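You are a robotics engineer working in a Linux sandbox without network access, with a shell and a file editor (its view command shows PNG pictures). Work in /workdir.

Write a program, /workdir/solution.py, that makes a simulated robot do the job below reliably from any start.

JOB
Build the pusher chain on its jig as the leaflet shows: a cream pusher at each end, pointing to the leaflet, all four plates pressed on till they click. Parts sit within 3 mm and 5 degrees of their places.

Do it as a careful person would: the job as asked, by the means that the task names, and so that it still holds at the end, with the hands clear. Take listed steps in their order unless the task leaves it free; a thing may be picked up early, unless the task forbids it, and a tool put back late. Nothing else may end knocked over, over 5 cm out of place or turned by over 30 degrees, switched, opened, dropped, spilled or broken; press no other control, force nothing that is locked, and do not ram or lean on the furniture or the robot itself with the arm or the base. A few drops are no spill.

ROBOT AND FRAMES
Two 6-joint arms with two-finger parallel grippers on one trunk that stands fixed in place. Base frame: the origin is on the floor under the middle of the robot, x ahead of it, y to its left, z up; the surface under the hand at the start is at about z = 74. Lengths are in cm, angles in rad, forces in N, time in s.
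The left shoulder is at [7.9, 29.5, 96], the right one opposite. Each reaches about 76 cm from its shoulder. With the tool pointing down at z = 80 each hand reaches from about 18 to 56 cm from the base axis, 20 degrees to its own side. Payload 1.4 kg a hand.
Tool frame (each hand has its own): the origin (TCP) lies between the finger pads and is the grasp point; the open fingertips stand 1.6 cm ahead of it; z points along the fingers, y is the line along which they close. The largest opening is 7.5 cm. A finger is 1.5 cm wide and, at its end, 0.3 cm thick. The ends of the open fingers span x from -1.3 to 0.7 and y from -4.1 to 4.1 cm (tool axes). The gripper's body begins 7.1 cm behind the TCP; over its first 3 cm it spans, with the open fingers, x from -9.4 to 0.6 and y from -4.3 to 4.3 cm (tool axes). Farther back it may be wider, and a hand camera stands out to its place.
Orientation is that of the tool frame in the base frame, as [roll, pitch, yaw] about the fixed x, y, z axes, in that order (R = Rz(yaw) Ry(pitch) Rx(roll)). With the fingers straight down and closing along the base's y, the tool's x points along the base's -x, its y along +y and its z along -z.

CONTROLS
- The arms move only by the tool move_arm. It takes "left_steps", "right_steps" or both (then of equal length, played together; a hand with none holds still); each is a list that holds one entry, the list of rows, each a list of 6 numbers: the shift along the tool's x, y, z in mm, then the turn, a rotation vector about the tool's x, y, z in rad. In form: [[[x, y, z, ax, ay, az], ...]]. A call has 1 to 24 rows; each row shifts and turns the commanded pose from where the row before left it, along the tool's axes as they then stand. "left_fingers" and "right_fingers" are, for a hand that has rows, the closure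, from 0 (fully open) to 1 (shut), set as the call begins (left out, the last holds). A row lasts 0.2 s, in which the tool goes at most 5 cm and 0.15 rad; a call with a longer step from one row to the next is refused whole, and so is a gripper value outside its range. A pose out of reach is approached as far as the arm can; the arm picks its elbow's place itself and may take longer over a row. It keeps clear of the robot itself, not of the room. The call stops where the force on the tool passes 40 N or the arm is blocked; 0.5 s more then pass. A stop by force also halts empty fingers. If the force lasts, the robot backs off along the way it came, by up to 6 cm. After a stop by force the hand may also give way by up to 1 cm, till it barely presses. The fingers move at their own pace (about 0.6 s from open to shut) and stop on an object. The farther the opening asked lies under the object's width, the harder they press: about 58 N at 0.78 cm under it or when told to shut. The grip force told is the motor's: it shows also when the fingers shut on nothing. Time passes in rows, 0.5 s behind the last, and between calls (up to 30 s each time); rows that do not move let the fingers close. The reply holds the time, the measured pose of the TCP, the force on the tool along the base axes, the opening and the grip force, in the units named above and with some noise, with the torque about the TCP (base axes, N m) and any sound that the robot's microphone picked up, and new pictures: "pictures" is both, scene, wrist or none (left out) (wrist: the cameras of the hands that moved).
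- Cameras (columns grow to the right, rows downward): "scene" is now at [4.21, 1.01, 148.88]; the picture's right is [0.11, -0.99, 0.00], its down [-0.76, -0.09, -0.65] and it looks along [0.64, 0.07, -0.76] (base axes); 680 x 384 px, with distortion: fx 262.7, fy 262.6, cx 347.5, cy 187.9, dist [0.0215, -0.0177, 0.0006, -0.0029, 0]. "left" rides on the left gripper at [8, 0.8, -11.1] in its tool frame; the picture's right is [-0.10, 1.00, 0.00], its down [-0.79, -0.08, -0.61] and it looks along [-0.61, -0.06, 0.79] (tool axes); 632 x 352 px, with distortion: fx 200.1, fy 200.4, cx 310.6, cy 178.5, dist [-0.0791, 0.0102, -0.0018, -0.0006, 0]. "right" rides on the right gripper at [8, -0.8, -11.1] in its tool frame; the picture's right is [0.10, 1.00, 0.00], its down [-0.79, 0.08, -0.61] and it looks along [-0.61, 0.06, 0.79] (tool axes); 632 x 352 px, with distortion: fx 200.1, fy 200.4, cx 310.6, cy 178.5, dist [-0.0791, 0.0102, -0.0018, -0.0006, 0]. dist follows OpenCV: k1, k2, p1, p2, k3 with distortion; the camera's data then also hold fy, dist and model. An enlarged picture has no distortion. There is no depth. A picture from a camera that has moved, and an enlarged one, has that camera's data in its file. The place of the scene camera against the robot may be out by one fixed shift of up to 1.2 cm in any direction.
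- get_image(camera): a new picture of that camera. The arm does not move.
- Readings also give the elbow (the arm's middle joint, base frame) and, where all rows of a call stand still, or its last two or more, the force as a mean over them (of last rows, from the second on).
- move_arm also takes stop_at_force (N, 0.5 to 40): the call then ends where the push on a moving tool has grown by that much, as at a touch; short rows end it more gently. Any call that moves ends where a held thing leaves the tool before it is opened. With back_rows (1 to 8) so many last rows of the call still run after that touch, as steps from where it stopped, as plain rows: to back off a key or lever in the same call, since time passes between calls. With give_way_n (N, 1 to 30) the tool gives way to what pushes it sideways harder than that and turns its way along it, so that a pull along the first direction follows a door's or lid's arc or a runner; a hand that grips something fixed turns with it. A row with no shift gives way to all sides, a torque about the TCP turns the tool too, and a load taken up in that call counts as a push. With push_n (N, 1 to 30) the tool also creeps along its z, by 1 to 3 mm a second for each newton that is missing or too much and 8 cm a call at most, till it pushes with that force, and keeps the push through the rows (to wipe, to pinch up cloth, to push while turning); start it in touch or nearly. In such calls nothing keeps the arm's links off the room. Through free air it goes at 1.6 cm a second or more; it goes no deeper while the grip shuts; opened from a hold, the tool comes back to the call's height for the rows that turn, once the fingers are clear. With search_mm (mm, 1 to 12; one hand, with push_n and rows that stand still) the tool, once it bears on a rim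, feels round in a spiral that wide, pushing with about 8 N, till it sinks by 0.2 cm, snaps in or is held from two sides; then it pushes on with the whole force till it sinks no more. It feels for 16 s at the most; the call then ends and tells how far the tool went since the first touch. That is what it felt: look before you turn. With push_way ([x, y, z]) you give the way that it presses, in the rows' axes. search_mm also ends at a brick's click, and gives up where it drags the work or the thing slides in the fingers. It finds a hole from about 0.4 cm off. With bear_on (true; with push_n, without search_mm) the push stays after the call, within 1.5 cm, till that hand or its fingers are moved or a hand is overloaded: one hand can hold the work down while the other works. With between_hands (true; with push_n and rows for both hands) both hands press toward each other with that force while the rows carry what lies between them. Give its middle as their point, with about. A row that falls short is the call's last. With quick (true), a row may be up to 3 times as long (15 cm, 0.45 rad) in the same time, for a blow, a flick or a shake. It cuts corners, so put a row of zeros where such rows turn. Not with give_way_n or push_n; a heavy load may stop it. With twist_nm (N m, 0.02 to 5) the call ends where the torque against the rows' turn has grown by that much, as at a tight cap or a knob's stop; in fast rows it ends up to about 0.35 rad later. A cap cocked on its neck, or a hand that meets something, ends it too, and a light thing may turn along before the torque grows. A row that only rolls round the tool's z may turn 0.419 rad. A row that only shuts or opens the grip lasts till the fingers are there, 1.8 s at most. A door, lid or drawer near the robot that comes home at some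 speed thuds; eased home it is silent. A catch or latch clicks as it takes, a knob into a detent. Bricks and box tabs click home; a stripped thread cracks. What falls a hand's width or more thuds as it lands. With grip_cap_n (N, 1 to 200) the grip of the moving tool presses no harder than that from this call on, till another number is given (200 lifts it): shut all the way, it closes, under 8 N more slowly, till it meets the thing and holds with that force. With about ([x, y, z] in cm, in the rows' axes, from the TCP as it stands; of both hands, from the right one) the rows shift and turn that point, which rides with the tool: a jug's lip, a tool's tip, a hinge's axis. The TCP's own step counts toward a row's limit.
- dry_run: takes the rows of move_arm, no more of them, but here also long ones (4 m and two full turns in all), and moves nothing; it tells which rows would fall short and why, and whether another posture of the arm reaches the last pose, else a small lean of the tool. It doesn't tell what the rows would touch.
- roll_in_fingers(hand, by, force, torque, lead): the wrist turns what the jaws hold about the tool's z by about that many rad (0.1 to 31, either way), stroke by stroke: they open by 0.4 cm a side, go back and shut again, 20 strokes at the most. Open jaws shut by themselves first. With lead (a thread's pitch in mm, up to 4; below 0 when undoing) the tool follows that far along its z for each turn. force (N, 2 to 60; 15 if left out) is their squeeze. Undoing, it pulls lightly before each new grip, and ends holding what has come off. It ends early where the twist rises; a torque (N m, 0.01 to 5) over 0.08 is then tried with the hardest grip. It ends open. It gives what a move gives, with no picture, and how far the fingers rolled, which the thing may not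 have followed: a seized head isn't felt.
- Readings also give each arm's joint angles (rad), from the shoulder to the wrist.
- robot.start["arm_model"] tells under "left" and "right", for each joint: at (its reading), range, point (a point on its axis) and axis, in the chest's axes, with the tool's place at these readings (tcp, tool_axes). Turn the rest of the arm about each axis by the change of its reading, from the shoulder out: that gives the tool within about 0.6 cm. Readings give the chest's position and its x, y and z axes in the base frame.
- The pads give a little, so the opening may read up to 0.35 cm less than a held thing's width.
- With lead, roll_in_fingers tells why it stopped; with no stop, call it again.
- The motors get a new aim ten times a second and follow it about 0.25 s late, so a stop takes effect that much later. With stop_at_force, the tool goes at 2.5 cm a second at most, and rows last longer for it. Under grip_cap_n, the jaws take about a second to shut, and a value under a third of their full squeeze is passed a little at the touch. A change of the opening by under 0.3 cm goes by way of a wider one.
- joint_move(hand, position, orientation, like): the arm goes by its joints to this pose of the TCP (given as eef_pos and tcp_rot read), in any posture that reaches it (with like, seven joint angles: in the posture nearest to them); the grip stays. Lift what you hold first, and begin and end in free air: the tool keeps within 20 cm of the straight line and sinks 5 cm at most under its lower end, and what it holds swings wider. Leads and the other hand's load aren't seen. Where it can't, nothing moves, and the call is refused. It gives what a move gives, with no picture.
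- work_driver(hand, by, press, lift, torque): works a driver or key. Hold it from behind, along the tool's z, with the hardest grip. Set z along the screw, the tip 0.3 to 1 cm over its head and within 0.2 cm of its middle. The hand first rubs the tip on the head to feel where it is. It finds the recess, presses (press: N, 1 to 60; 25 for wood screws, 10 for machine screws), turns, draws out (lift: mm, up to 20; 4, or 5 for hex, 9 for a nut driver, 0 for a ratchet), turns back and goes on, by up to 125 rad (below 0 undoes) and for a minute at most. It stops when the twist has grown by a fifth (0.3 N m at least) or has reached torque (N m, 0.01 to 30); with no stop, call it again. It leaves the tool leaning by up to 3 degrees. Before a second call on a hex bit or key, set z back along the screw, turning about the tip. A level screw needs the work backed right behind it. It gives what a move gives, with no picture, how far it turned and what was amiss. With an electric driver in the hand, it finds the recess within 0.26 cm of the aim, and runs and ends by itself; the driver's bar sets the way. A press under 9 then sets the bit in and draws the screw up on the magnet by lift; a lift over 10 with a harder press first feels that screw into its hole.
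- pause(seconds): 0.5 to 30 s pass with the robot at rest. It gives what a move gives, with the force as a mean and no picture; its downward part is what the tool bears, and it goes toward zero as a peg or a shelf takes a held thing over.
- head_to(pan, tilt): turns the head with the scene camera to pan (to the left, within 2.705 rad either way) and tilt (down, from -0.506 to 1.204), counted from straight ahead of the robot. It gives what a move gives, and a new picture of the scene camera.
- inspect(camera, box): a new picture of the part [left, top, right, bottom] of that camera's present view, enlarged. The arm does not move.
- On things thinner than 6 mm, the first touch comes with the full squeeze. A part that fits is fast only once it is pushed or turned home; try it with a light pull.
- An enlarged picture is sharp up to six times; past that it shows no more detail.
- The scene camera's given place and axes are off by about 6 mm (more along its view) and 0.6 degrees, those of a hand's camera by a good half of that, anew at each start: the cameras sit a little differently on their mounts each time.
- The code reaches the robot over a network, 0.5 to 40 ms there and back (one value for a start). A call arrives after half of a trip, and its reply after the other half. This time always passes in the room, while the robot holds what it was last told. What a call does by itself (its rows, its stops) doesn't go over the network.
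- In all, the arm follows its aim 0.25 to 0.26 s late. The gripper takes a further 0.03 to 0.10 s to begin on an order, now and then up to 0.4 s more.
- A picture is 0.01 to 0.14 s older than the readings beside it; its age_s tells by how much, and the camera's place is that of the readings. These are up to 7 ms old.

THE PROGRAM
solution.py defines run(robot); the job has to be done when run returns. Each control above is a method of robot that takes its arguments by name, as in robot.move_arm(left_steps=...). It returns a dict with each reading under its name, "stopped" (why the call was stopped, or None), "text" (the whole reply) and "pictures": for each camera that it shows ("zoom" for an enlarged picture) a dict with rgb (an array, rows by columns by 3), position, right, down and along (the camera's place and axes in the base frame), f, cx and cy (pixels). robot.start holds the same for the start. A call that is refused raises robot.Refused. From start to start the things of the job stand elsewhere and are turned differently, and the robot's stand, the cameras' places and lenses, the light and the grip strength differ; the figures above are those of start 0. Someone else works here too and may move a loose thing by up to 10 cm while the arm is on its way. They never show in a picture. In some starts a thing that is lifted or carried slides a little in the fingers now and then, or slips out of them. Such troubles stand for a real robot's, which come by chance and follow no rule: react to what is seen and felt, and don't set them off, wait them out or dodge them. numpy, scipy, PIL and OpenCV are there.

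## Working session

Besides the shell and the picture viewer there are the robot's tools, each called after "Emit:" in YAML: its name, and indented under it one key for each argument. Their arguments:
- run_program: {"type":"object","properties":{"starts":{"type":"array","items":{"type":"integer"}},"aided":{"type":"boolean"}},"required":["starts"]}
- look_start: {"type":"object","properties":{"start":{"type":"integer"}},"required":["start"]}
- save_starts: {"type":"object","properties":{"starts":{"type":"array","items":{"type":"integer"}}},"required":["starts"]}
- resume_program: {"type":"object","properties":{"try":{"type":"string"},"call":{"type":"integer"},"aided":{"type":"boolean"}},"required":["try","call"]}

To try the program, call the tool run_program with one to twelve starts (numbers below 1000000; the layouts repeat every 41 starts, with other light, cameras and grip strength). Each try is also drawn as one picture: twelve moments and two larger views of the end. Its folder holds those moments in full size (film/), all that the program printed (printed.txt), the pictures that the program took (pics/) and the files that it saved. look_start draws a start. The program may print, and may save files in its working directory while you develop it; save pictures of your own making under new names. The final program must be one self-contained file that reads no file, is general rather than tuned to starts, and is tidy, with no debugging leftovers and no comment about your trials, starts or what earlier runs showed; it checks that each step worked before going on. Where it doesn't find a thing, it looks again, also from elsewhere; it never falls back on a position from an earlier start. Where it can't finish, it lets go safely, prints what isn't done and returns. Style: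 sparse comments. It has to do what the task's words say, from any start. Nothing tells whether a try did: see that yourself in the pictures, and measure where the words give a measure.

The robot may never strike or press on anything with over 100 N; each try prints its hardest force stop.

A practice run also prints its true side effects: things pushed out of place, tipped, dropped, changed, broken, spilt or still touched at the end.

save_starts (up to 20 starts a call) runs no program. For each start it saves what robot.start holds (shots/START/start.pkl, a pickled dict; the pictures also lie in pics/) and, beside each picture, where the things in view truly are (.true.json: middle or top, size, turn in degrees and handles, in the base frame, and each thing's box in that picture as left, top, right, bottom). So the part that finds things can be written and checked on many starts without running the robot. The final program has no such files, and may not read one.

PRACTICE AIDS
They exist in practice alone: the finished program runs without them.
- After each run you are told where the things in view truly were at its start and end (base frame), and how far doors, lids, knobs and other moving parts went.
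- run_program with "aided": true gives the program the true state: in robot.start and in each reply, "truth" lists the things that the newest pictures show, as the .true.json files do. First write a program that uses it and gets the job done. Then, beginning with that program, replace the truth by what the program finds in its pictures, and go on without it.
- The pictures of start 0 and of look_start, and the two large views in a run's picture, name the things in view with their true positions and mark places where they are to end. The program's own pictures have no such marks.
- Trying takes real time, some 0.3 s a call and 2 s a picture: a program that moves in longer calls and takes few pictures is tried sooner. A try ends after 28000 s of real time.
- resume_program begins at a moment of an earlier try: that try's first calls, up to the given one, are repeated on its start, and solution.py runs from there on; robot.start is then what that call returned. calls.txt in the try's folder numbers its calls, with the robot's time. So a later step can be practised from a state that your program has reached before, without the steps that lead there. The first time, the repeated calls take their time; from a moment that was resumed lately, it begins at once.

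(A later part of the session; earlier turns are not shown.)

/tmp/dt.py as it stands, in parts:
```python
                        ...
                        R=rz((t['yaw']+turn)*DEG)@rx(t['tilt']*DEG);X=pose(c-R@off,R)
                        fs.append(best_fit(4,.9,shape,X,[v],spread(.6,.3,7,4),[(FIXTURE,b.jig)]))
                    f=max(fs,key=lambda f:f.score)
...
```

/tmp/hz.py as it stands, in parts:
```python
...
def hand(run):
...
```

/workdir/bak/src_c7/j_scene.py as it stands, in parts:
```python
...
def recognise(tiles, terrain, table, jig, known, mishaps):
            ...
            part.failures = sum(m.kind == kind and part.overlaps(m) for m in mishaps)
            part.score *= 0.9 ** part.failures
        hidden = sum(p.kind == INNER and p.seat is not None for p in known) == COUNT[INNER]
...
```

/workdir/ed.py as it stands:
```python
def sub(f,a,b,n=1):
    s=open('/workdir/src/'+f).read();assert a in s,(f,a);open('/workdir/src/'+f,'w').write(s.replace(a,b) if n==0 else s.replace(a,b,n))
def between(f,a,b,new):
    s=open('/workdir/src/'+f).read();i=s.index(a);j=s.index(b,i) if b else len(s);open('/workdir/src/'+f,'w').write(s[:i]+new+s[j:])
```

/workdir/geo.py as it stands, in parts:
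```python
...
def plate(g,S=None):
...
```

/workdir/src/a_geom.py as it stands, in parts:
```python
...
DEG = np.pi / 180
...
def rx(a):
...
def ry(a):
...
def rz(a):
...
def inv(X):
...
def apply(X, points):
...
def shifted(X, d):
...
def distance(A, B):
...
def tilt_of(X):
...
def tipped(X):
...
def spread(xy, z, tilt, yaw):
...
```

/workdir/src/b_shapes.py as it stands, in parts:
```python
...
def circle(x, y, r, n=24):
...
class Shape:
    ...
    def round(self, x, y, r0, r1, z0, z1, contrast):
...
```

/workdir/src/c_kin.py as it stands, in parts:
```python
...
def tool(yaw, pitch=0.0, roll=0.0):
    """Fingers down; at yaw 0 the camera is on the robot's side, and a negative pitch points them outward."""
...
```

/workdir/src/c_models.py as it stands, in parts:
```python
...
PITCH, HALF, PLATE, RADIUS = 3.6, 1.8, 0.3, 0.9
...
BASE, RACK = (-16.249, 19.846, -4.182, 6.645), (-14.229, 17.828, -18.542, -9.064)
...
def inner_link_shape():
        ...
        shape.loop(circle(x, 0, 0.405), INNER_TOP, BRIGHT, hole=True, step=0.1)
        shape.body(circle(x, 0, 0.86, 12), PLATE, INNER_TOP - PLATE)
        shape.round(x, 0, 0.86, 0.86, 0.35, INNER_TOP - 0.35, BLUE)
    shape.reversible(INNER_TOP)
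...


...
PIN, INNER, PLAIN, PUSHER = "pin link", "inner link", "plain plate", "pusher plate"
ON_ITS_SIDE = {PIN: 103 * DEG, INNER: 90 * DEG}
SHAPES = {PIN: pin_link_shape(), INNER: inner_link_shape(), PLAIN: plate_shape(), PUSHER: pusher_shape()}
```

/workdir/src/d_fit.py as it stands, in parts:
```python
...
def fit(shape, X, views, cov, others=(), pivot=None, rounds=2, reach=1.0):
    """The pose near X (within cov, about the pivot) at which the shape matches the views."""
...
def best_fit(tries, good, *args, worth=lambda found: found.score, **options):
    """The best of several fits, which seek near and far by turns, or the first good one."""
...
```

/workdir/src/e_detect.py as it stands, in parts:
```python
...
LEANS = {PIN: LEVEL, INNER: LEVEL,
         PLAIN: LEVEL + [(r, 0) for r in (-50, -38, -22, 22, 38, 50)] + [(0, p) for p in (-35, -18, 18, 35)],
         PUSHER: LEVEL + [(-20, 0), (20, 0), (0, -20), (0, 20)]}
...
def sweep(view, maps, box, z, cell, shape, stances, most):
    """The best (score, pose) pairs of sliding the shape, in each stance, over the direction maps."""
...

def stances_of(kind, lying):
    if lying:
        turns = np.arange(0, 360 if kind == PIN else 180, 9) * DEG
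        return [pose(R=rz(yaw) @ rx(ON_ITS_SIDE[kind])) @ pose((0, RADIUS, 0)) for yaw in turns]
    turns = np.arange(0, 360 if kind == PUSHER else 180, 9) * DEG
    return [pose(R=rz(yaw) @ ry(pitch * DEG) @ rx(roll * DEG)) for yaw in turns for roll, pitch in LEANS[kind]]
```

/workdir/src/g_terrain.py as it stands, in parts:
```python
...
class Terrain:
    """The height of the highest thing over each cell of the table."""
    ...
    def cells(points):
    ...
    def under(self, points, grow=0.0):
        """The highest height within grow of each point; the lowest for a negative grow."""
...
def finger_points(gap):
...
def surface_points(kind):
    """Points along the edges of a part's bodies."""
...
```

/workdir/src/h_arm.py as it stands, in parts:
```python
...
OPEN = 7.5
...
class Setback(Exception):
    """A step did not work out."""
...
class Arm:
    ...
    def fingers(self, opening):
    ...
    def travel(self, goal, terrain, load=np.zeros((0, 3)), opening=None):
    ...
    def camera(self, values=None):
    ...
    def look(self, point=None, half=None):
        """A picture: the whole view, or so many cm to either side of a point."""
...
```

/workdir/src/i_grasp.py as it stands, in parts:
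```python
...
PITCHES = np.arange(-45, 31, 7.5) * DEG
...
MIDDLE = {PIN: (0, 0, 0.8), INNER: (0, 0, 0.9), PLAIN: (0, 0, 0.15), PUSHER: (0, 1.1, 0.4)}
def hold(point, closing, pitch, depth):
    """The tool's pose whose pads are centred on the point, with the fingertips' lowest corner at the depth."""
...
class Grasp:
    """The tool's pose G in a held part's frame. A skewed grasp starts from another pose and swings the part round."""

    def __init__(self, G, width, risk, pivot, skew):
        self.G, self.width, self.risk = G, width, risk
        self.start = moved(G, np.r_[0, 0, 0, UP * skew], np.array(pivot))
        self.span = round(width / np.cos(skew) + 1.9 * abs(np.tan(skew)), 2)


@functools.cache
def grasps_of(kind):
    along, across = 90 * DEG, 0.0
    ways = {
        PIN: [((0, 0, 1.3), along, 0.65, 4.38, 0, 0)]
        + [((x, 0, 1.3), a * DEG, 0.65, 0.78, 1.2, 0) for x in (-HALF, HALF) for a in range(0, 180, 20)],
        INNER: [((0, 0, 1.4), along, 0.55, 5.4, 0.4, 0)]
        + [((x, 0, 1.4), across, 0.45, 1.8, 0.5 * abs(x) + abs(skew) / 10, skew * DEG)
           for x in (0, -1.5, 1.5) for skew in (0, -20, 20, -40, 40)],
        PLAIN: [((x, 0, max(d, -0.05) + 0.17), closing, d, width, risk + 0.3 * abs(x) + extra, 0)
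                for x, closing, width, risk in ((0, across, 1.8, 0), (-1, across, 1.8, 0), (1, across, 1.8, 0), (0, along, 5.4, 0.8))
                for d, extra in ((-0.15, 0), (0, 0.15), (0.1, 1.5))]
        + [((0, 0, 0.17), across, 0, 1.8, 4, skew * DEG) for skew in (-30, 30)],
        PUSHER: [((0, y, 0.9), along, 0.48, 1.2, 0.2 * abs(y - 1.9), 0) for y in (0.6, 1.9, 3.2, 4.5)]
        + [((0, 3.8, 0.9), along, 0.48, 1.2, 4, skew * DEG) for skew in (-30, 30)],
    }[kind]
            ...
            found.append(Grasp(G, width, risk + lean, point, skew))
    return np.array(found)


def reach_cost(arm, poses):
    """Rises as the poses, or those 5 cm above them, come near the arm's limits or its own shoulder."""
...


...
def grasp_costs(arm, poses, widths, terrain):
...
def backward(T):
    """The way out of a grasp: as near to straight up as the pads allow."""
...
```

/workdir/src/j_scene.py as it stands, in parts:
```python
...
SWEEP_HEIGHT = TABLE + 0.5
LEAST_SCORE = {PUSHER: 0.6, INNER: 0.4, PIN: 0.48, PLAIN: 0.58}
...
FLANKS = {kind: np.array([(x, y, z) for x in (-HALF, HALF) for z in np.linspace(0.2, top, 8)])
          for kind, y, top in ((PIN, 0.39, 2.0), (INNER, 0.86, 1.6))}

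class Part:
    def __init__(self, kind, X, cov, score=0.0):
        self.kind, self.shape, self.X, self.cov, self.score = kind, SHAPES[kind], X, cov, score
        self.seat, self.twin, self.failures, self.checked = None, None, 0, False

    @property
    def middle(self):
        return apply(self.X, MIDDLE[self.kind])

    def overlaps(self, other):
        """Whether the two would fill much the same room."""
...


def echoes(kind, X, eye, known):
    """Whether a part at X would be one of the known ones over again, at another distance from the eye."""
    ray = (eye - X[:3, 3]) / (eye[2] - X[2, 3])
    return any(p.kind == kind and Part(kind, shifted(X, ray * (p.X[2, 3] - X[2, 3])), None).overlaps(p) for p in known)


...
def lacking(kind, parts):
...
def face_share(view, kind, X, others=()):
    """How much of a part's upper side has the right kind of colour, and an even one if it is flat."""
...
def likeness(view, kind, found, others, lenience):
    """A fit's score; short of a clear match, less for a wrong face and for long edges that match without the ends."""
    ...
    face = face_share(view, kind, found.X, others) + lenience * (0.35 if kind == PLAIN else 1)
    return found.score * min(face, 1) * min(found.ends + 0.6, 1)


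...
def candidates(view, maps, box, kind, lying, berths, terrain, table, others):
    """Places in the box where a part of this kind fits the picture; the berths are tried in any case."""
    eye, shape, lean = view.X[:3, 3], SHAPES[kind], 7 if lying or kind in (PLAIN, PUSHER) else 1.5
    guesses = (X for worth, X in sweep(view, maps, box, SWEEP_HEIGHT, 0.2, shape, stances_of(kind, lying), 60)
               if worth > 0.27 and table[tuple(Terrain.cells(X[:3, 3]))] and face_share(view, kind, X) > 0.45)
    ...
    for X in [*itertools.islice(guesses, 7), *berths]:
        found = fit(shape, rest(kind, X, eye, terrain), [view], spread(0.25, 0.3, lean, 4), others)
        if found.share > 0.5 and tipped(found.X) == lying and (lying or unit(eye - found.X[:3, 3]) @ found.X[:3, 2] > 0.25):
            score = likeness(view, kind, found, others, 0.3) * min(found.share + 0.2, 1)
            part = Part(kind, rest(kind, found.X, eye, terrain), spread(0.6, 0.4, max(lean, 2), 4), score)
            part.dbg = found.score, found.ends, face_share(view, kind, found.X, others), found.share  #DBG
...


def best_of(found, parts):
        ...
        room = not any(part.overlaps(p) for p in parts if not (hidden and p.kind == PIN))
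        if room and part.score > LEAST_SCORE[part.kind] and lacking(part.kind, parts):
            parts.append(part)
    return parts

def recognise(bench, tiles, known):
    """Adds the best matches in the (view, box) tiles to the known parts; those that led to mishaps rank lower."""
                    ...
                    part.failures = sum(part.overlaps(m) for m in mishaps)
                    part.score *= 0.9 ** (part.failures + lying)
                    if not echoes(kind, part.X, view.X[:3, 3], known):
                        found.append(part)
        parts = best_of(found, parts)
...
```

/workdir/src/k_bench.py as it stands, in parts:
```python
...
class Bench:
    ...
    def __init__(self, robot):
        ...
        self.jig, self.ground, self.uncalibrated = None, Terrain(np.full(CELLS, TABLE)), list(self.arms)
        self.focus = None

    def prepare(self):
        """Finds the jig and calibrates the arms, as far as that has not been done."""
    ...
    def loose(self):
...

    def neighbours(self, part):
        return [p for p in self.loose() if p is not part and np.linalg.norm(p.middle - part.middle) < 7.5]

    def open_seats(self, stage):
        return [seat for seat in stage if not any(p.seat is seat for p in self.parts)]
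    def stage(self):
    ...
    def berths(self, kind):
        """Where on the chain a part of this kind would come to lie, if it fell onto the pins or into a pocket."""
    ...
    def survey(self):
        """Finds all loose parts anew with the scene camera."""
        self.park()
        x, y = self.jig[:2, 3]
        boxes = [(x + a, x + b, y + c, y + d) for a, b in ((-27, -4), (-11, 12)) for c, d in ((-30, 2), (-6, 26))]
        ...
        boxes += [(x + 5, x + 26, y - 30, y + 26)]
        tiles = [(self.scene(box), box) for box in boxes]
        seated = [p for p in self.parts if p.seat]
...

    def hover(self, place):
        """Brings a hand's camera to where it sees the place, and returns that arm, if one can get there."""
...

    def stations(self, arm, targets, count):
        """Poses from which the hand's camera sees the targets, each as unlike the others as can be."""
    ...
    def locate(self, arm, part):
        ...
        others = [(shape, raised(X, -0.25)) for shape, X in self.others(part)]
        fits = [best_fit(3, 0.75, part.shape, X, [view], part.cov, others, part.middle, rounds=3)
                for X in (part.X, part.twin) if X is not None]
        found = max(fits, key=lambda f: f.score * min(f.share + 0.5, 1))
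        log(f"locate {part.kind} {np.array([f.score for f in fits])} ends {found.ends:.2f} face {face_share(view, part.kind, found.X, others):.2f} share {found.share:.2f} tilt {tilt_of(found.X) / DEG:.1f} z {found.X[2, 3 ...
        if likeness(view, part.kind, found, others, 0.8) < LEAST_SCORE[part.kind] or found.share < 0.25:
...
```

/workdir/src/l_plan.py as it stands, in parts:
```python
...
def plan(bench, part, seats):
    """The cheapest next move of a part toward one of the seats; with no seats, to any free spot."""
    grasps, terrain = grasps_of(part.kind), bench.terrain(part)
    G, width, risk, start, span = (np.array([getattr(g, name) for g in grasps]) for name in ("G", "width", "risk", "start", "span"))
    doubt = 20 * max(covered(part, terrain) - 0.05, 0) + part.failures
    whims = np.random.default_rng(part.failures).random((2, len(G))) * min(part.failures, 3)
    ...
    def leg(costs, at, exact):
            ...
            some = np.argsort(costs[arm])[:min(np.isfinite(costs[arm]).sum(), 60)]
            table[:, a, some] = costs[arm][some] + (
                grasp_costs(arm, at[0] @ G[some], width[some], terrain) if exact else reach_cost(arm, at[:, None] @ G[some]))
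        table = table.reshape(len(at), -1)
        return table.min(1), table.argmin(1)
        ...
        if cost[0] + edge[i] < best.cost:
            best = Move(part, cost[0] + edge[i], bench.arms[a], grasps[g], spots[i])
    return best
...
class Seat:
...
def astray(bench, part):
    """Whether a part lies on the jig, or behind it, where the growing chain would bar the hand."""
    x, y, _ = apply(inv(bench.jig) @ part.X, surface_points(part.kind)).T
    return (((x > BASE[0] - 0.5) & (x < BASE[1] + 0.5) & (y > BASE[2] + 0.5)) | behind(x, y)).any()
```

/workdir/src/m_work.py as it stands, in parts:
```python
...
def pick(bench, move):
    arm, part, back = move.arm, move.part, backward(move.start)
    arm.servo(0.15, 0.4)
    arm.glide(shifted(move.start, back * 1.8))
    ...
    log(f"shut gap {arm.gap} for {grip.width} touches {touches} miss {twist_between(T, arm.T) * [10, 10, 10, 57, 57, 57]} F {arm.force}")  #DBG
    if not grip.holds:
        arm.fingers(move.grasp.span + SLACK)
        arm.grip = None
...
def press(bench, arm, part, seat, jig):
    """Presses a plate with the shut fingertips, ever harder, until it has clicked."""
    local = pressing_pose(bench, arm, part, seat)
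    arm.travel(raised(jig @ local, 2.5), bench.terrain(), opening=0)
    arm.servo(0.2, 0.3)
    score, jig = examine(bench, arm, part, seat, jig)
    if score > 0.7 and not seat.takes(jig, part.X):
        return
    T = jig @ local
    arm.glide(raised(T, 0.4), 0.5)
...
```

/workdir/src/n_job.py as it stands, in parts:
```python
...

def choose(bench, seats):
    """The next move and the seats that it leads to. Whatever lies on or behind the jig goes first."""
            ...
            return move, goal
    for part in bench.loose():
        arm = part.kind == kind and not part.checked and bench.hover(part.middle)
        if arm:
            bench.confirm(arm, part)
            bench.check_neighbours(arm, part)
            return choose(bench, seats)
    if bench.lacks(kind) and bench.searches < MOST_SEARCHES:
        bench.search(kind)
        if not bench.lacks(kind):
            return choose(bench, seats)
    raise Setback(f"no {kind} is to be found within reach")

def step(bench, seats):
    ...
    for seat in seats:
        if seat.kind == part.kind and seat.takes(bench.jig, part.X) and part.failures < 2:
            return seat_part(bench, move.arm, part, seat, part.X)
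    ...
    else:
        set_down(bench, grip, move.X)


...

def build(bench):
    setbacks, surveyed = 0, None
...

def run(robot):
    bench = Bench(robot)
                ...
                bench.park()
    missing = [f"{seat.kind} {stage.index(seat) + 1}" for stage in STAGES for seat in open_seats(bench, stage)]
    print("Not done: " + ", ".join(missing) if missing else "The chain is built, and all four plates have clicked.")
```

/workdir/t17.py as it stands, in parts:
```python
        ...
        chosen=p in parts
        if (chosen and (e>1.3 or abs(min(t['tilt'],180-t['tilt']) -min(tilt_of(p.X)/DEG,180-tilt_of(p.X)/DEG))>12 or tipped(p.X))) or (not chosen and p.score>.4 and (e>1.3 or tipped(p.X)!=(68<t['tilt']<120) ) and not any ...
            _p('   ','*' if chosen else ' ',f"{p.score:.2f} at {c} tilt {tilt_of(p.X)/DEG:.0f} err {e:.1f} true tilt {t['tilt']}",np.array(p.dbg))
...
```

View /tmp/m.png

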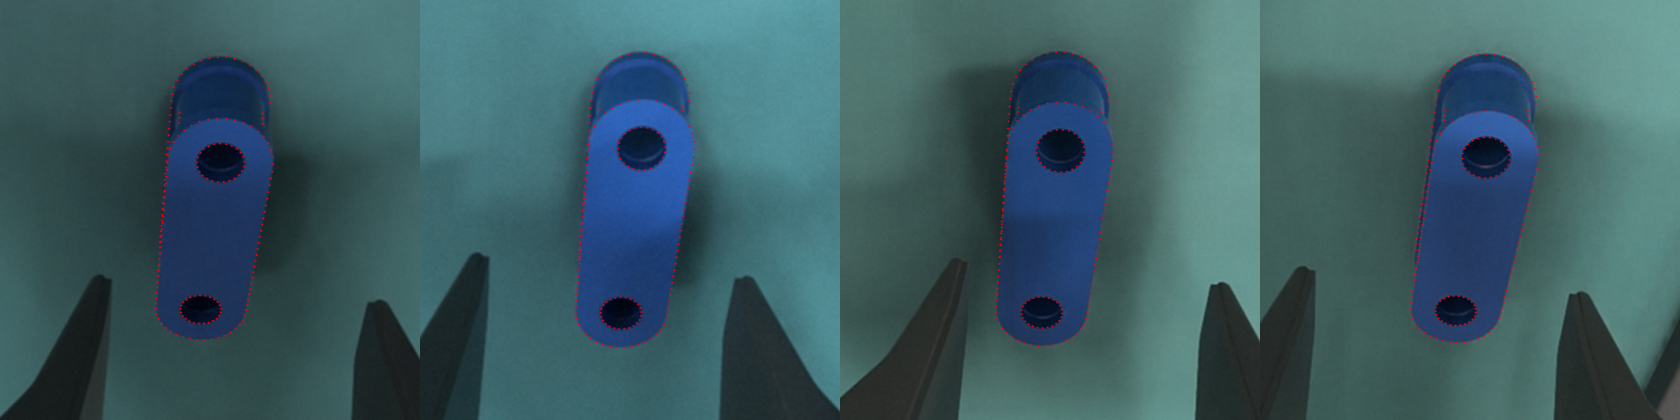

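```bash
cd /workdir && cat > /tmp/e.py <<'E'
exec(open('/workdir/ed.py').read())
sub('c_models.py','circle(x, 0, 0.86, 12)','circle(x, 0, 0.77, 12)')
sub('c_models.py','x, 0, 0.86, 0.86,','x, 0, 0.77, 0.77,')
sub('j_scene.py','(INNER, 0.86, 1.6)','(INNER, 0.77, 1.6)')
sub('j_scene.py','spread(0.25, 0.3, lean, 4), others)','spread(0.25, 0.3, lean, 4), () if lying else others)')
sub('j_scene.py','''    return found.score * min(face, 1) * min(found.ends + 0.6, 1)''','''    return found.score * min(face, 1) * min(found.ends + (0.3 if tipped(found.X) else 0.6), 1)''')
E
python /tmp/e.py; sed -i 's/,\[(FIXTURE,b.jig)\]))/))/' /tmp/dt.py; python /tmp/dt.py;  python t17.py 021 3.1 1.1 1.4
```

```text
3 1 [np.float64(0.68), np.float64(0.67)] 0.6930433449277684 0.919431279620853 1.0 [ 46.26  -16.027  75.363] 100.1797306982573
  sweep [(0, 0.69, np.float64(1.0)), (1, 0.65, np.float64(0.25)), (12, 0.46, np.float64(0.0))] top [0.69, 0.65, 0.58, 0.58, 0.55, 0.55, 0.54, 0.53]
3 1 [np.float64(0.64), np.float64(0.63)] 0.6766961735131433 1.0 1.0 [ 46.269 -16.017  75.355] 100.47168552883961
  sweep [(0, 0.81, np.float64(1.0)), (2, 0.69, np.float64(1.0)), (23, 0.48, np.float64(0.0)), (25, 0.48, np.float64(0.0))] top [0.81, 0.71, 0.69, 0.69, 0.61, 0.61, 0.6, 0.6]
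1 1 [np.float64(0.6), np.float64(0.44)] 0.4834472947405008 1.0 1.0 [49.566 17.278 75.756] 103.94914118175066
  sweep [(0, 0.66, np.float64(1.0)), (24, 0.47, np.float64(1.0)), (31, 0.44, np.float64(0.5)), (39, 0.43, np.float64(0.79)), (53, 0.39, np.float64(1.0))] top [0.66, 0.56, 0.56, 0.56, 0.56, 0.55, 0.55, 0.55]
1 4 [np.float64(0.45), np.float64(0.55)] 0.3460382824887097 1.0 1.0 [47.215 16.559 75.673] 121.76736929130004
  sweep [(0, 0.68, np.float64(1.0)), (9, 0.55, np.float64(0.5)), (20, 0.52, np.float64(1.0)), (24, 0.47, np.float64(0.5)), (29, 0.47, np.float64(0.5)), (46, 0.44, np.float64(1.0)), (54, 0.43, np.float64(0.93)), (58, 0.43, np.float64(0.5))] top [0.68, 0.57, 0.56, 0.56, 0.56, 0.55, 0.55, 0.55]
runs/021_start3/drop1.pkl inner link 2s
    * 0.60 at [ 46.315 -16.055  75.274] tilt 80 err 0.9 true tilt 90 [0.673 0.694 1.    0.919]
runs/021_start1/drop1.pkl pin link 4s
    LACKS
runs/021_start1/drop4.pkl pin link 4s
      0.42 at [21.315 35.056 74.696] tilt 104 err 11.9 true tilt 0 [0.825 0.291 0.75  0.76 ]
      0.41 at [43.45  17.28  76.845] tilt 1 err 2.6 true tilt 0 [0.41  0.43  0.851 1.   ]
      0.40 at [43.432 15.732 76.624] tilt 1 err 2.0 true tilt 0 [0.425 0.556 0.649 1.   ]
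    LACKS
```

View /tmp/m.png

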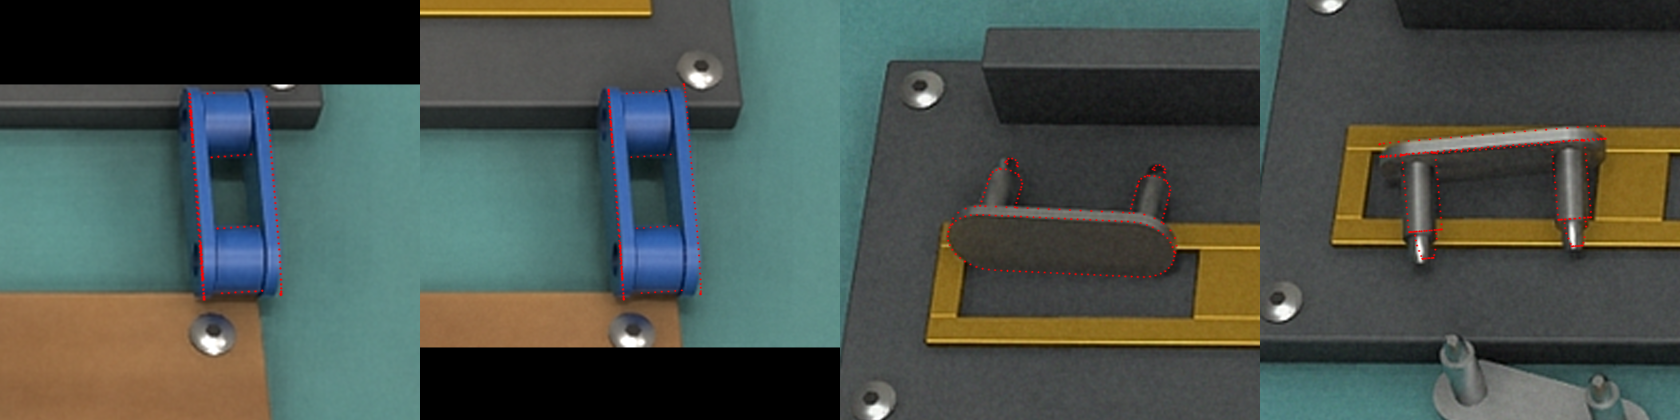

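```bash
cd /workdir && cat > /tmp/e.py <<'E'
exec(open('/workdir/ed.py').read())
sub('j_scene.py','7 if lying or kind in (PLAIN, PUSHER) else 1.5','7 if kind in (PLAIN, PUSHER) else 2.5 if lying else 1.5')
E
python /tmp/e.py; sed -i 's/spread(.6,.3,7,4)/spread(.6,.3,2.5,4)/' /tmp/dt.py; python /tmp/dt.py; sed -i 's/p.score>.4 /p.score>.3 /' t17.py; python t17.py 021 3.1 1.1 1.4
```

```text
3 1 [np.float64(0.68), np.float64(0.68)] 0.684643103771942 0.9468599033816425 1.0 [ 45.951 -15.784  75.867] 89.8860456565542
  sweep [(0, 0.69, np.float64(1.0)), (1, 0.65, np.float64(0.25)), (12, 0.46, np.float64(0.0))] top [0.69, 0.65, 0.58, 0.58, 0.55, 0.55, 0.54, 0.53]
3 1 [np.float64(0.66), np.float64(0.65)] 0.6296812518590503 1.0 1.0 [ 45.96  -15.755  75.865] 89.88734799667151
  sweep [(0, 0.81, np.float64(1.0)), (2, 0.69, np.float64(1.0)), (23, 0.48, np.float64(0.0)), (25, 0.48, np.float64(0.0))] top [0.81, 0.71, 0.69, 0.69, 0.61, 0.61, 0.6, 0.6]
1 1 [np.float64(0.6), np.float64(0.33)] 0.47708296610989065 1.0 1.0 [49.573 17.282 75.752] 103.80423979428667
  sweep [(0, 0.66, np.float64(1.0)), (24, 0.47, np.float64(1.0)), (31, 0.44, np.float64(0.5)), (39, 0.43, np.float64(0.79)), (53, 0.39, np.float64(1.0))] top [0.66, 0.56, 0.56, 0.56, 0.56, 0.55, 0.55, 0.55]
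1 4 [np.float64(0.44), np.float64(0.48)] 0.4384576303855261 1.0 1.0 [46.85  16.283 75.826] 96.54717161239215
  sweep [(0, 0.68, np.float64(1.0)), (9, 0.55, np.float64(0.5)), (20, 0.52, np.float64(1.0)), (24, 0.47, np.float64(0.5)), (29, 0.47, np.float64(0.5)), (46, 0.44, np.float64(1.0)), (54, 0.43, np.float64(0.93)), (58, 0.43, np.float64(0.5))] top [0.68, 0.57, 0.56, 0.56, 0.56, 0.55, 0.55, 0.55]
runs/021_start3/drop1.pkl inner link 2s
    * 0.60 at [ 46.298 -16.048  75.295] tilt 80 err 0.9 true tilt 90 [0.662 0.701 1.    0.938]
runs/021_start1/drop1.pkl pin link 4s
      0.37 at [21.351 35.066 74.567] tilt 105 err 11.9 true tilt 0 [0.817 0.258 0.667 0.731]
      0.36 at [21.344 37.646 74.652] tilt 105 err 13.7 true tilt 0 [0.812 0.238 0.667 0.753]
      0.35 at [ 30.828 -18.65   75.458] tilt 3 err 40.9 true tilt 103 [0.424 0.228 1.    1.   ]
      0.35 at [21.346 35.934 74.606] tilt 105 err 12.5 true tilt 0 [0.807 0.217 0.75  0.73 ]
      0.34 at [ 30.851 -18.667  75.448] tilt 2 err 40.9 true tilt 103 [0.424 0.203 1.    1.   ]
      0.34 at [ 20.17  -50.131  74.587] tilt 104 err 74.0 true tilt 103 [0.945 0.172 0.7   0.647]
      0.34 at [21.372 39.528 74.614] tilt 105 err 13.5 true tilt 0 [0.802 0.2   0.75  0.731]
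      0.31 at [60.802 -6.72  76.331] tilt 1 err 27.0 true tilt 103 [0.343 0.29  1.    1.   ]
      0.30 at [28.888 13.722 77.042] tilt 2 err 14.0 true tilt 0 [0.382 0.195 1.    1.   ]
    LACKS
runs/021_start1/drop4.pkl pin link 4s
      0.41 at [43.45  17.28  76.845] tilt 1 err 2.6 true tilt 0 [0.41  0.43  0.851 1.   ]
      0.40 at [43.432 15.732 76.624] tilt 1 err 2.0 true tilt 0 [0.425 0.556 0.649 1.   ]
      0.39 at [21.349 35.019 74.569] tilt 105 err 11.9 true tilt 0 [0.809 0.268 0.75  0.735]
      0.38 at [21.345 37.64  74.648] tilt 105 err 13.7 true tilt 0 [0.822 0.276 0.667 0.733]
      0.35 at [ 30.835 -18.655  75.48 ] tilt 2 err 36.1 true tilt 0 [0.425 0.228 1.    1.   ]
      0.34 at [ 30.865 -18.673  75.417] tilt 2 err 36.1 true tilt 0 [0.422 0.206 1.    1.   ]
      0.32 at [21.346 35.916 74.601] tilt 105 err 12.5 true tilt 0 [0.801 0.191 0.667 0.731]
      0.31 at [21.378 39.515 74.591] tilt 105 err 15.1 true tilt 0 [0.798 0.185 0.667 0.727]
      0.31 at [28.879 13.73  77.015] tilt 2 err 13.3 true tilt 0 [0.375 0.214 1.    1.   ]
    LACKS
```

View /tmp/m.png

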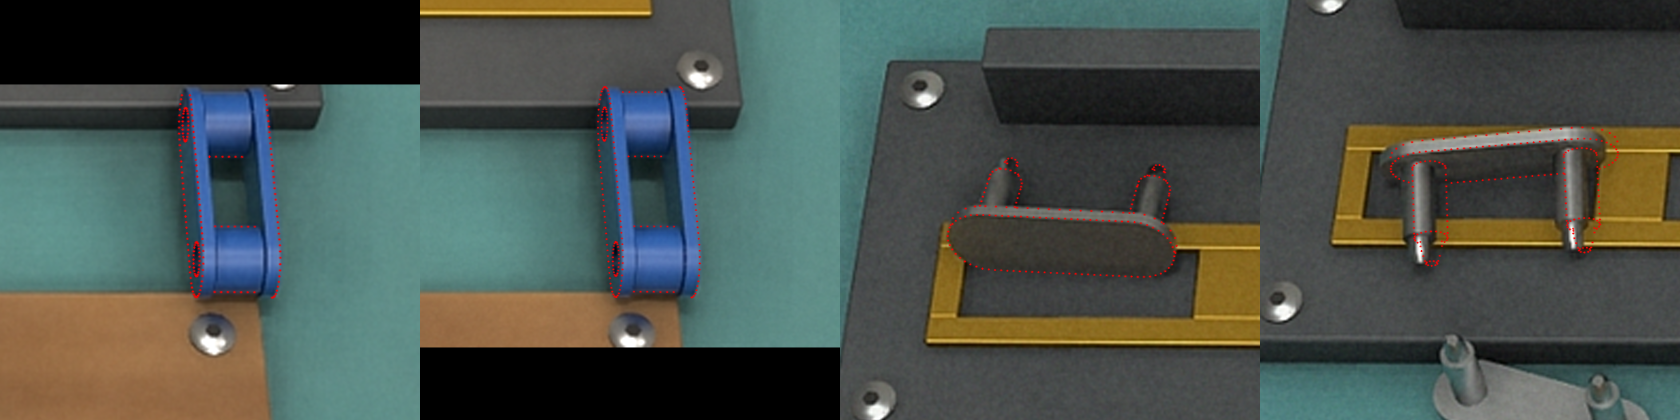

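```bash
cd /workdir && cat > /tmp/e.py <<'E'
exec(open('/workdir/ed.py').read())
sub('c_models.py','''ON_ITS_SIDE = {PIN: 103 * DEG, INNER: 90 * DEG}
''','''ON_ITS_SIDE = {kind: pose(R=rx(roll * DEG)) @ pose((0, RADIUS, 0)) for kind, roll in ((PIN, 103), (INNER, 90))}
''')
between('e_detect.py','def stances_of',None,'''def stances_of(kind, lying):
    """Groups of poses at the origin; the two ways that a pin link can lie look too alike to be sought together."""
    turns = [pose(R=rz(yaw * DEG)) for yaw in range(0, 360, 9)]
    if lying:
        return np.split(turns @ ON_ITS_SIDE[kind], 2)[:2 if kind == PIN else 1]
    leans = [pose(R=ry(pitch * DEG) @ rx(roll * DEG)) for roll, pitch in LEANS[kind]]
    return [[turn @ lean for turn in turns[:40 if kind == PUSHER else 20] for lean in leans]]
''')
between('j_scene.py','    guesses = (X for','        found = fit(shape, rest','''    guesses = [X for X in berths if box[0] < X[0, 3] < box[1] and box[2] < X[1, 3] < box[3] and face_share(view, kind, X) > 0.45]
    for stances in stances_of(kind, lying):
        likely = (X for worth, X in sweep(view, maps, box, SWEEP_HEIGHT, 0.2, shape, stances, 60)
                  if worth > 0.27 and table[tuple(Terrain.cells(X[:3, 3]))] and face_share(view, kind, X) > 0.45)
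        guesses += itertools.islice(likely, 7)
    for X in guesses:
''')
sub('j_scene.py','''    def __init__(self, kind, X, cov, score=0.0):
        self.kind, self.shape, self.X, self.cov, self.score = kind, SHAPES[kind], X, cov, score
''','''    def __init__(self, kind, X, cov=None, score=0.0, eye=None):
        self.kind, self.shape, self.X, self.cov, self.score, self.eye = kind, SHAPES[kind], X, cov, score, eye
''')
sub('j_scene.py','''    def overlaps(self, other):''','''    @property
    def lying(self):
        return self.kind in ON_ITS_SIDE and tipped(self.X)

    def overlaps(self, other):''')
sub('j_scene.py','X[2, 3])), None).overlaps','X[2, 3]))).overlaps')
sub('j_scene.py','max(lean, 2), 4), score)','max(lean, 2), 4), score, eye)')
sub('j_scene.py','''        if room and part.score > LEAST_SCORE[part.kind] and lacking(part.kind, parts):
            parts.append(part)''','''        if part.score > LEAST_SCORE[part.kind] and lacking(part.kind, parts) and room and not echoes(part.kind, part.X, part.eye, parts):
            parts.append(part)''')
sub('j_scene.py','''                    if not echoes(kind, part.X, view.X[:3, 3], known):
                        found.append(part)''','''                    found.append(part)''')
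sub('j_scene.py','0.9 ** (part.failures + lying)','0.9 ** part.failures')

sub('i_grasp.py','''    def __init__(self, G, width, risk, pivot, skew):
        self.G, self.width, self.risk = G, width, risk
''','''    def __init__(self, G, width, risk, pivot=(0, 0, 0), skew=0.0, rest=np.eye(4)):
        self.G, self.width, self.risk, self.rest = G, width, risk, rest
''')
sub('i_grasp.py','''    """The tool's pose G in a held part's frame. A skewed grasp starts from another pose and swings the part round."""
''','''    """The tool's pose G in a held part's frame, and the pose rest over a free spot in which the part is let go.

    A skewed grasp starts from another pose and swings the part round.
    """
''')
sub('i_grasp.py','''def reach_cost(''','''@functools.cache
def righting_grasps(kind):
    """Grasps by the ends of a link that lies on its side. Let go nearly upright, it falls onto its plate."""
    lying, width, found = ON_ITS_SIDE[kind], 2 * (HALF + RADIUS), []
    for closing, first, last in itertools.product((90 * DEG, -90 * DEG), PITCHES, PITCHES[[0, 1, 6, -2, -1]]):
        G = inv(lying) @ hold(apply(lying, (0, 0, SHAPES[kind].height / 2)), closing, first, 0.3)
        rest = pose(R=tool(closing, last) @ G[:3, :3].T)
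        lowest = min(apply(rest, surface_points(kind))[:, 2].min(), apply(rest @ G, finger_points(width))[:, 2].min() - 0.2)
        lean = min(tilt_of(rest), np.pi - tilt_of(rest) if kind == INNER else np.pi) / DEG
        risk = np.clip((lean - (35 if kind == PIN else 25)) / 5, 0, 5) + 0.5 * (first ** 2 + last ** 2)
        found.append(Grasp(G, width, risk, rest=shifted(rest, -np.r_[apply(rest, MIDDLE[kind])[:2], lowest])))
    return found


def reach_cost(''')
sub('i_grasp.py','    return np.array(found)\n','    return found\n')
sub('l_plan.py','''    grasps, terrain = grasps_of(part.kind), bench.terrain(part)
    G, width, risk, start, span = (np.array([getattr(g, name) for g in grasps]) for name in ("G", "width", "risk", "start", "span"))
''','''    grasps, seats = (righting_grasps(part.kind), ()) if part.lying else (grasps_of(part.kind), seats)
    terrain = bench.terrain(part)
    G, width, risk, start, span, rest = (np.array([getattr(g, name) for g in grasps])
                                         for name in ("G", "width", "risk", "start", "span", "rest"))
''')
sub('l_plan.py','''            table[:, a, some] = costs[arm][some] + (
                grasp_costs(arm, at[0] @ G[some], width[some], terrain) if exact else reach_cost(arm, at[:, None] @ G[some]))
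''','''            poses = at[:, None] @ rest[some] @ G[some]
            table[:, a, some] = costs[arm][some] + (grasp_costs(arm, poses[0], width[some], terrain) if exact else reach_cost(arm, poses))
''')
sub('l_plan.py','grasps[g], spots[i])','grasps[g], spots[i] @ rest[g])')
sub('l_plan.py','''    """Whether a part lies on the jig, or behind it, where the growing chain would bar the hand."""''','''    """Whether a part lies on its side, on the jig, or behind it, where the growing chain would bar the hand."""''')
sub('l_plan.py','    return (((x > BASE[0] - 0.5)','    return part.lying or (((x > BASE[0] - 0.5)')

sub('k_bench.py','''        self.focus = None
''','''        self.focus, self.trouble, self.surveyed = None, None, None
''')
sub('k_bench.py','''        """Finds all loose parts anew with the scene camera."""
        self.park()
''','''        """Finds all loose parts anew with the scene camera, and with a hand's camera where there has been trouble."""
        place, self.trouble = self.trouble, None
        tiles = [] if place is None else [self.tile(arm, place, 8) for arm in self.hover(place, 3)]
        self.park()
''')
sub('k_bench.py','        tiles = [(self.scene(box), box) for box in boxes]','        tiles += [(self.scene(box), box) for box in boxes]')
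between('k_bench.py','    def hover(','    def stations(','''    def hover(self, place, count=1):
        """Brings a hand's camera to as many poses from which it sees the place, and yields that arm at each."""
        arm = self.arms[int(place[1] < 0)]
        for station in self.stations(arm, place[None], count):
            self.park(but=arm)
            arm.travel(station, self.terrain(), opening=OPEN)
            yield arm

    @staticmethod
    def tile(arm, place, half):
        return arm.look(place, 1.9 * half), (place[0] - half, place[0] + half, place[1] - half, place[1] + half)

    def search(self, kind):
        """Looks over the table with the hands' cameras until no part of this kind is missing."""
        self.searches += 1
        places = [self.jig[:3, 3] + (x, y, 0) for x in (-20, -6, 8, 22) for y in range(-48, 49, 16)]
        for place in sorted(places, key=lambda p: np.linalg.norm(p - self.jig[:3, 3] + (8, 0, 0))):
            for arm in self.hover(place) if lacking(kind, self.parts) else ():
                self.parts = recognise(self, [self.tile(arm, place, 10.5)], self.parts)

''')
between('k_bench.py','        fits = [best_fit(3, 0.75, part.shape, X','        log(f"locate','''        guesses = [(X, part.cov) for X in (part.X, part.twin) if X is not None]
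        guesses += [(X, spread(0.25, 0.25, 3, 3)) for X in self.berths(part.kind) if self.mishaps and distance(X, part.X) < 3.5]
        fits = [best_fit(3, 0.75, part.shape, X, [view], cov, others, apply(X, MIDDLE[part.kind]), rounds=3) for X, cov in guesses]
        found = max(fits, key=lambda f: likeness(view, part.kind, f, others, 0.8) * min(f.share + 0.5, 1))
''')
sub('k_bench.py','''    def neighbours(self, part):''','''    def spare_clicks(self):
        """How many clicks have been heard beyond those of the plates that are known to be home."""
        return sum(arm.clicks for arm in self.arms) - sum(p.kind in (PLAIN, PUSHER) for p in self.parts if p.seat)

    def neighbours(self, part):''')

between('n_job.py','def open_seats','def choose','')
between('n_job.py','    for part in bench.loose():\n        arm =','    raise Setback(f"no {kind}','''    for part in bench.loose():
        for arm in bench.hover(part.middle) if part.kind == kind and not part.checked else ():
            bench.confirm(arm, part)
            bench.check_neighbours(arm, part)
            return choose(bench, seats)
    if lacking(kind, bench.parts) and bench.searches < MOST_SEARCHES:
        bench.search(kind)
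        if not lacking(kind, bench.parts):
            return choose(bench, seats)
''')
sub('n_job.py','''and part.failures < 2:''','''and (part.failures < 2 or bench.spare_clicks()):''')
sub('n_job.py','''        set_down(bench, grip, move.X)
''','''        if part.lying:
            bench.surveyed, bench.trouble = None, move.X[:3, 3]
        set_down(bench, grip, move.X)
''')
between('n_job.py','def build(','def run(','''def note_mishap(bench):
    """Remembers the part that gave trouble, and where to look for it."""
    bench.mishaps.append(copy.copy(bench.focus))
    place = next((arm.grip.X[:3, 3] for arm in bench.arms if arm.grip and not arm.grip.holds), bench.focus.middle)
    bench.trouble = np.r_[place[:2], bench.terrain().under(place, 1.0)]


def build(bench):
    setbacks = 0
    for _ in range(MOST_STEPS):
        stage, bench.focus = bench.stage(), None
        if stage is None or setbacks > MOST_SETBACKS:
            return
        try:
            if bench.surveyed is not stage:
                free_hands(bench)
                bench.prepare()
                bench.survey()
                bench.surveyed = stage
            step(bench, bench.open_seats(stage))
        except Setback as setback:
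            print("Setback:", setback)
            setbacks, bench.surveyed = setbacks + 1, None
            if bench.focus:
                note_mishap(bench)


''')
sub('n_job.py','for seat in open_seats(bench, stage)]','for seat in bench.open_seats(stage)]')
E
python /tmp/e.py; grep -n "snaps" src/*.py
```

```text
src/h_arm.py:32:        self.snaps, self.grip = 0, None
src/h_arm.py:44:        return self.grip is not None and self.snaps > 0
src/h_arm.py:51:        self.snaps += sum(word in str(reply.get("heard")) for word in ("snap", "click"))
src/m_work.py:13:        self.asked, self.arm.snaps = max(self.width - 1.2, 0), 0
src/m_work.py:249:        log(f"   force {force} off {jig[:3, :3].T @ (arm.T[:3, 3] - T[:3, 3]) * 10} F {arm.force} snaps {arm.snaps}")  #DBG
src/m_work.py:250:        if arm.snaps and force >= 8:
src/m_work.py:255:    if not arm.snaps:
src/m_work.py:261:    home, arm.snaps = False, 0
src/m_work.py:267:        elif not arm.snaps:
src/m_work.py:270:        if home or (arm.snaps and part.kind in (PLAIN, PUSHER)):
```

```bash
cd /workdir && cat > /tmp/e.py <<'E'
exec(open('/workdir/ed.py').read())
sub('h_arm.py','self.snaps, self.grip = 0, None','self.clicks, self.grip = 0, None')
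sub('h_arm.py','self.snaps > 0','self.clicks > self.grip.clicks')
sub('h_arm.py','self.snaps += sum','self.clicks += any')
sub('m_work.py','self.asked, self.arm.snaps = max(self.width - 1.2, 0), 0','self.asked, self.clicks = max(self.width - 1.2, 0), self.arm.clicks')
sub('m_work.py','''    arm, part, back = move.arm, move.part, backward(move.start)
''','''    arm, part, back, clicks = move.arm, move.part, backward(move.start), move.arm.clicks
''')
sub('m_work.py','''    if not grip.holds:
        arm.fingers(move''','''    if not grip.holds or arm.clicks > clicks:
        arm.fingers(move''')
sub('m_work.py','''    """Presses a plate with the shut fingertips, ever harder, until it has clicked."""
    local = pressing_pose(bench, arm, part, seat)
''','''    """Presses a plate with the shut fingertips, ever harder, until it has clicked; False if it is not on its pins."""
    local, clicks = pressing_pose(bench, arm, part, seat), arm.clicks
''')
sub('m_work.py','''part.X):
        return
    T = jig @ local''','''part.X):
        return False
    T = jig @ local''')
sub('m_work.py','snaps {arm.snaps}','clicks {arm.clicks}')
sub('m_work.py','if arm.snaps and force >= 8','if arm.clicks > clicks and force >= 8')
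sub('m_work.py','''    if not arm.snaps:
        raise Setback(f"the {part.kind} has not clicked")
''','''    if not bench.spare_clicks():
        raise Setback(f"the {part.kind} has not clicked")
    return True
''')
between('m_work.py','    home, arm.snaps = False, 0',None,'''    home, plate, clicks = False, part.kind in (PLAIN, PUSHER), arm.clicks
    try:
        jig = insert(bench, arm.grip, seat, X) if arm.grip else bench.jig
        if plate:
            home = arm.clicks > clicks or press(bench, arm, part, seat, jig)
        else:
            jig = examine(bench, arm, part, seat, jig)[1]
            home = seat.takes(jig, part.X)
    finally:
        if home or (plate and arm.clicks > clicks):
            part.seat, part.X = seat, bench.jig @ seat.pose()
        if not part.seat: log("NOT SEATED")  #DBG
    part.failures += not part.seat
''')
E
python /tmp/e.py; python t17.py 021 3.1 1.1 1.4 | cut -c1-110; cat t13.py; python - <<'E'
exec(open('/workdir/dev.py').read())
import builtins
for k in (PIN,INNER):
    g=righting_grasps(k);builtins.print(k,len(g),sorted(round(float(x.risk),1) for x in g)[:30])
    for x in sorted(g,key=lambda g:g.risk)[:8]:
        T=ON_ITS_SIDE[k]@x.G;T2=x.rest@x.G
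        builtins.print(round(x.risk,1),round(np.arccos(-T[2,2])/DEG),round(np.arccos(-T2[2,2])/DEG),round(tilt_of(x.rest)/DEG),apply(x.rest,surface_points(k))[:,2].min().round(2),T[:3,3],T2[:3,3])
E
```

```text
runs/021_start3/drop1.pkl inner link 2s
    * 0.66 at [ 46.298 -16.048  75.295] tilt 80 err 0.9 true tilt 90 [0.662 0.701 1.    0.938]
runs/021_start1/drop1.pkl pin link 6s
      0.41 at [21.351 35.065 74.567] tilt 105 err 11.9 true tilt 0 [0.817 0.258 0.667 0.731]
      0.39 at [21.344 37.646 74.652] tilt 105 err 13.7 true tilt 0 [0.811 0.237 0.667 0.735]
      0.39 at [21.346 35.935 74.606] tilt 105 err 12.5 true tilt 0 [0.807 0.218 0.75  0.73 ]
      0.38 at [ 20.169 -50.137  74.592] tilt 104 err 74.0 true tilt 103 [0.945 0.173 0.7   0.647]
      0.37 at [21.372 39.528 74.613] tilt 105 err 13.5 true tilt 0 [0.802 0.2   0.75  0.731]
      0.35 at [ 30.828 -18.65   75.458] tilt 3 err 40.9 true tilt 103 [0.424 0.228 1.    1.   ]
      0.34 at [ 30.851 -18.667  75.448] tilt 2 err 40.9 true tilt 103 [0.424 0.203 1.    1.   ]
      0.31 at [21.345 34.139 74.569] tilt 105 err 11.3 true tilt 0 [0.773 0.147 0.667 0.721]
      0.31 at [60.802 -6.72  76.331] tilt 1 err 27.0 true tilt 103 [0.343 0.29  1.    1.   ]
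      0.30 at [28.888 13.722 77.042] tilt 2 err 14.0 true tilt 0 [0.382 0.195 1.    1.   ]
      0.30 at [44.681 21.111 75.903] tilt 107 err 5.8 true tilt 103 [0.548 0.252 1.    1.   ]
    LACKS
runs/021_start1/drop4.pkl pin link 7s
      0.43 at [21.349 35.019 74.569] tilt 105 err 11.9 true tilt 0 [0.809 0.267 0.75  0.732]
      0.43 at [21.345 37.64  74.648] tilt 105 err 13.7 true tilt 0 [0.822 0.275 0.667 0.733]
      0.41 at [43.45  17.279 76.845] tilt 1 err 2.6 true tilt 0 [0.405 0.427 0.851 1.   ]
      0.40 at [43.434 15.733 76.62 ] tilt 1 err 2.0 true tilt 0 [0.426 0.557 0.649 1.   ]
      0.35 at [ 30.839 -18.66   75.468] tilt 2 err 36.1 true tilt 0 [0.429 0.227 1.    1.   ]
      0.35 at [21.346 35.915 74.601] tilt 105 err 12.5 true tilt 0 [0.801 0.192 0.667 0.73 ]
      0.35 at [21.378 39.515 74.591] tilt 105 err 15.1 true tilt 0 [0.798 0.184 0.667 0.727]
      0.34 at [ 30.865 -18.674  75.416] tilt 1 err 36.1 true tilt 0 [0.422 0.206 1.    1.   ]
      0.31 at [60.8   -6.718 76.33 ] tilt 1 err 27.7 true tilt 97 [0.345 0.294 1.    1.   ]
      0.30 at [28.876 13.73  77.017] tilt 2 err 13.3 true tilt 0 [0.374 0.209 1.    1.   ]
    LACKS
exec(open('dev.py').read())
S={**pickle.load(open('surv0.pkl','rb')),**pickle.load(open('surv1.pkl','rb'))}
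class A:
    def __init__(s,side):s.side=side;s.cal=Calibration(side)
def fake(s):
    b=Bench.__new__(Bench);d=S[s];b.jig=d['jig'];b.arms=[A(k) for k in SIDES];b.parts=[Part(k,X,None) for k,X in d['parts']]
    b.table=Terrain(np.kron(d['table'],np.ones((5,5))));b.ground=Terrain(np.kron(d['heights'],np.ones((5,5))),[(FIXTURE,b.jig)]);return b
def desc(m):
    T=m.X@m.grasp.G;return f"{m.arm.side[0]}{m.grasp.span}/{np.arccos(-T[2,2])/DEG:.0f}{'' if m.seat else '>'}{'' if m.goal is m.part else '*'}({m.cost:.1f})"
Bench.search=Bench.hover=lambda *a:None
if __name__=='__main__':
  for s in STARTS[int(sys.argv[1])::2]:
    t0=time.time();b=fake(s);out=[]
    for st in STAGES:
        out.append('|')
        for k in range(16):
            if not open_seats(b,st):break
            try:m,_=choose(b,open_seats(b,st))
            except Setback as e:out.append('FAIL');break
            out.append(desc(m));m.part.X=m.X;m.part.seat=m.seat
    print(s,b.jig[:2,3].round(),round(time.time()-t0),' '.join(out))
pin link 110 [0.4, 0.4, 0.5, 0.5, 0.5, 0.5, 1.9, 1.9, 1.9, 1.9, 3.3, 3.3, 3.3, 3.4, 4.8, 4.8, 4.8, 4.9, 4.9, 5.0, 5.0, 5.0, 5.0, 5.0, 5.0, 5.0, 5.0, 5.0, 5.0, 5.1]
0.4 45 30 28 0.38 [-0.    -0.992  1.919] [0.    1.178 1.831]
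0.4 30 45 28 0.86 [ 0.    -0.475  1.931] [-0.     1.323  1.819]
0.5 30 37 36 0.71 [ 0.    -0.475  1.931] [-0.     1.334  1.889]
0.5 38 30 36 0.22 [-0.    -0.921  1.989] [0.    1.217 1.831]
0.5 22 45 36 0.58 [ 0.    -0.527  1.966] [-0.     1.346  1.819]
0.5 45 23 36 0.21 [-0.    -0.992  1.919] [0.    1.125 1.866]
1.9 30 30 43 0.07 [-0.    -0.865  2.031] [0.    1.214 1.831]
1.9 22 38 43 0.45 [ 0.    -0.527  1.966] [-0.     1.326  1.889]
inner link 110 [0.4, 0.4, 0.4, 0.4, 0.4, 0.4, 0.4, 0.4, 0.4, 0.4, 0.4, 0.4, 1.3, 1.3, 1.3, 1.3, 1.3, 1.3, 1.3, 1.3, 2.7, 2.7, 2.7, 2.7, 2.7, 2.7, 2.8, 2.8, 4.2, 4.2]
0.4 38 30 23 0.0 [-0.    -1.482  1.989] [0.    0.784 2.131]
0.4 30 38 158 0.24 [ 0.    -0.807  1.931] [-0.    -0.916  1.889]
0.4 38 30 158 0.0 [-0.    -0.308  1.989] [ 0.    -0.78   2.131]
0.4 30 37 22 0.24 [ 0.    -0.983  1.931] [-0.     0.92   1.889]
0.4 45 23 23 0.0 [-0.    -1.538  1.919] [0.    0.697 2.156]
0.4 23 45 157 0.14 [ 0.    -0.781  1.966] [-0.    -0.939  1.819]
0.4 45 23 158 0.0 [-0.    -0.252  1.919] [ 0.    -0.694  2.156]
0.4 23 45 23 0.14 [ 0.    -1.009  1.966] [-0.     0.943  1.819]
```

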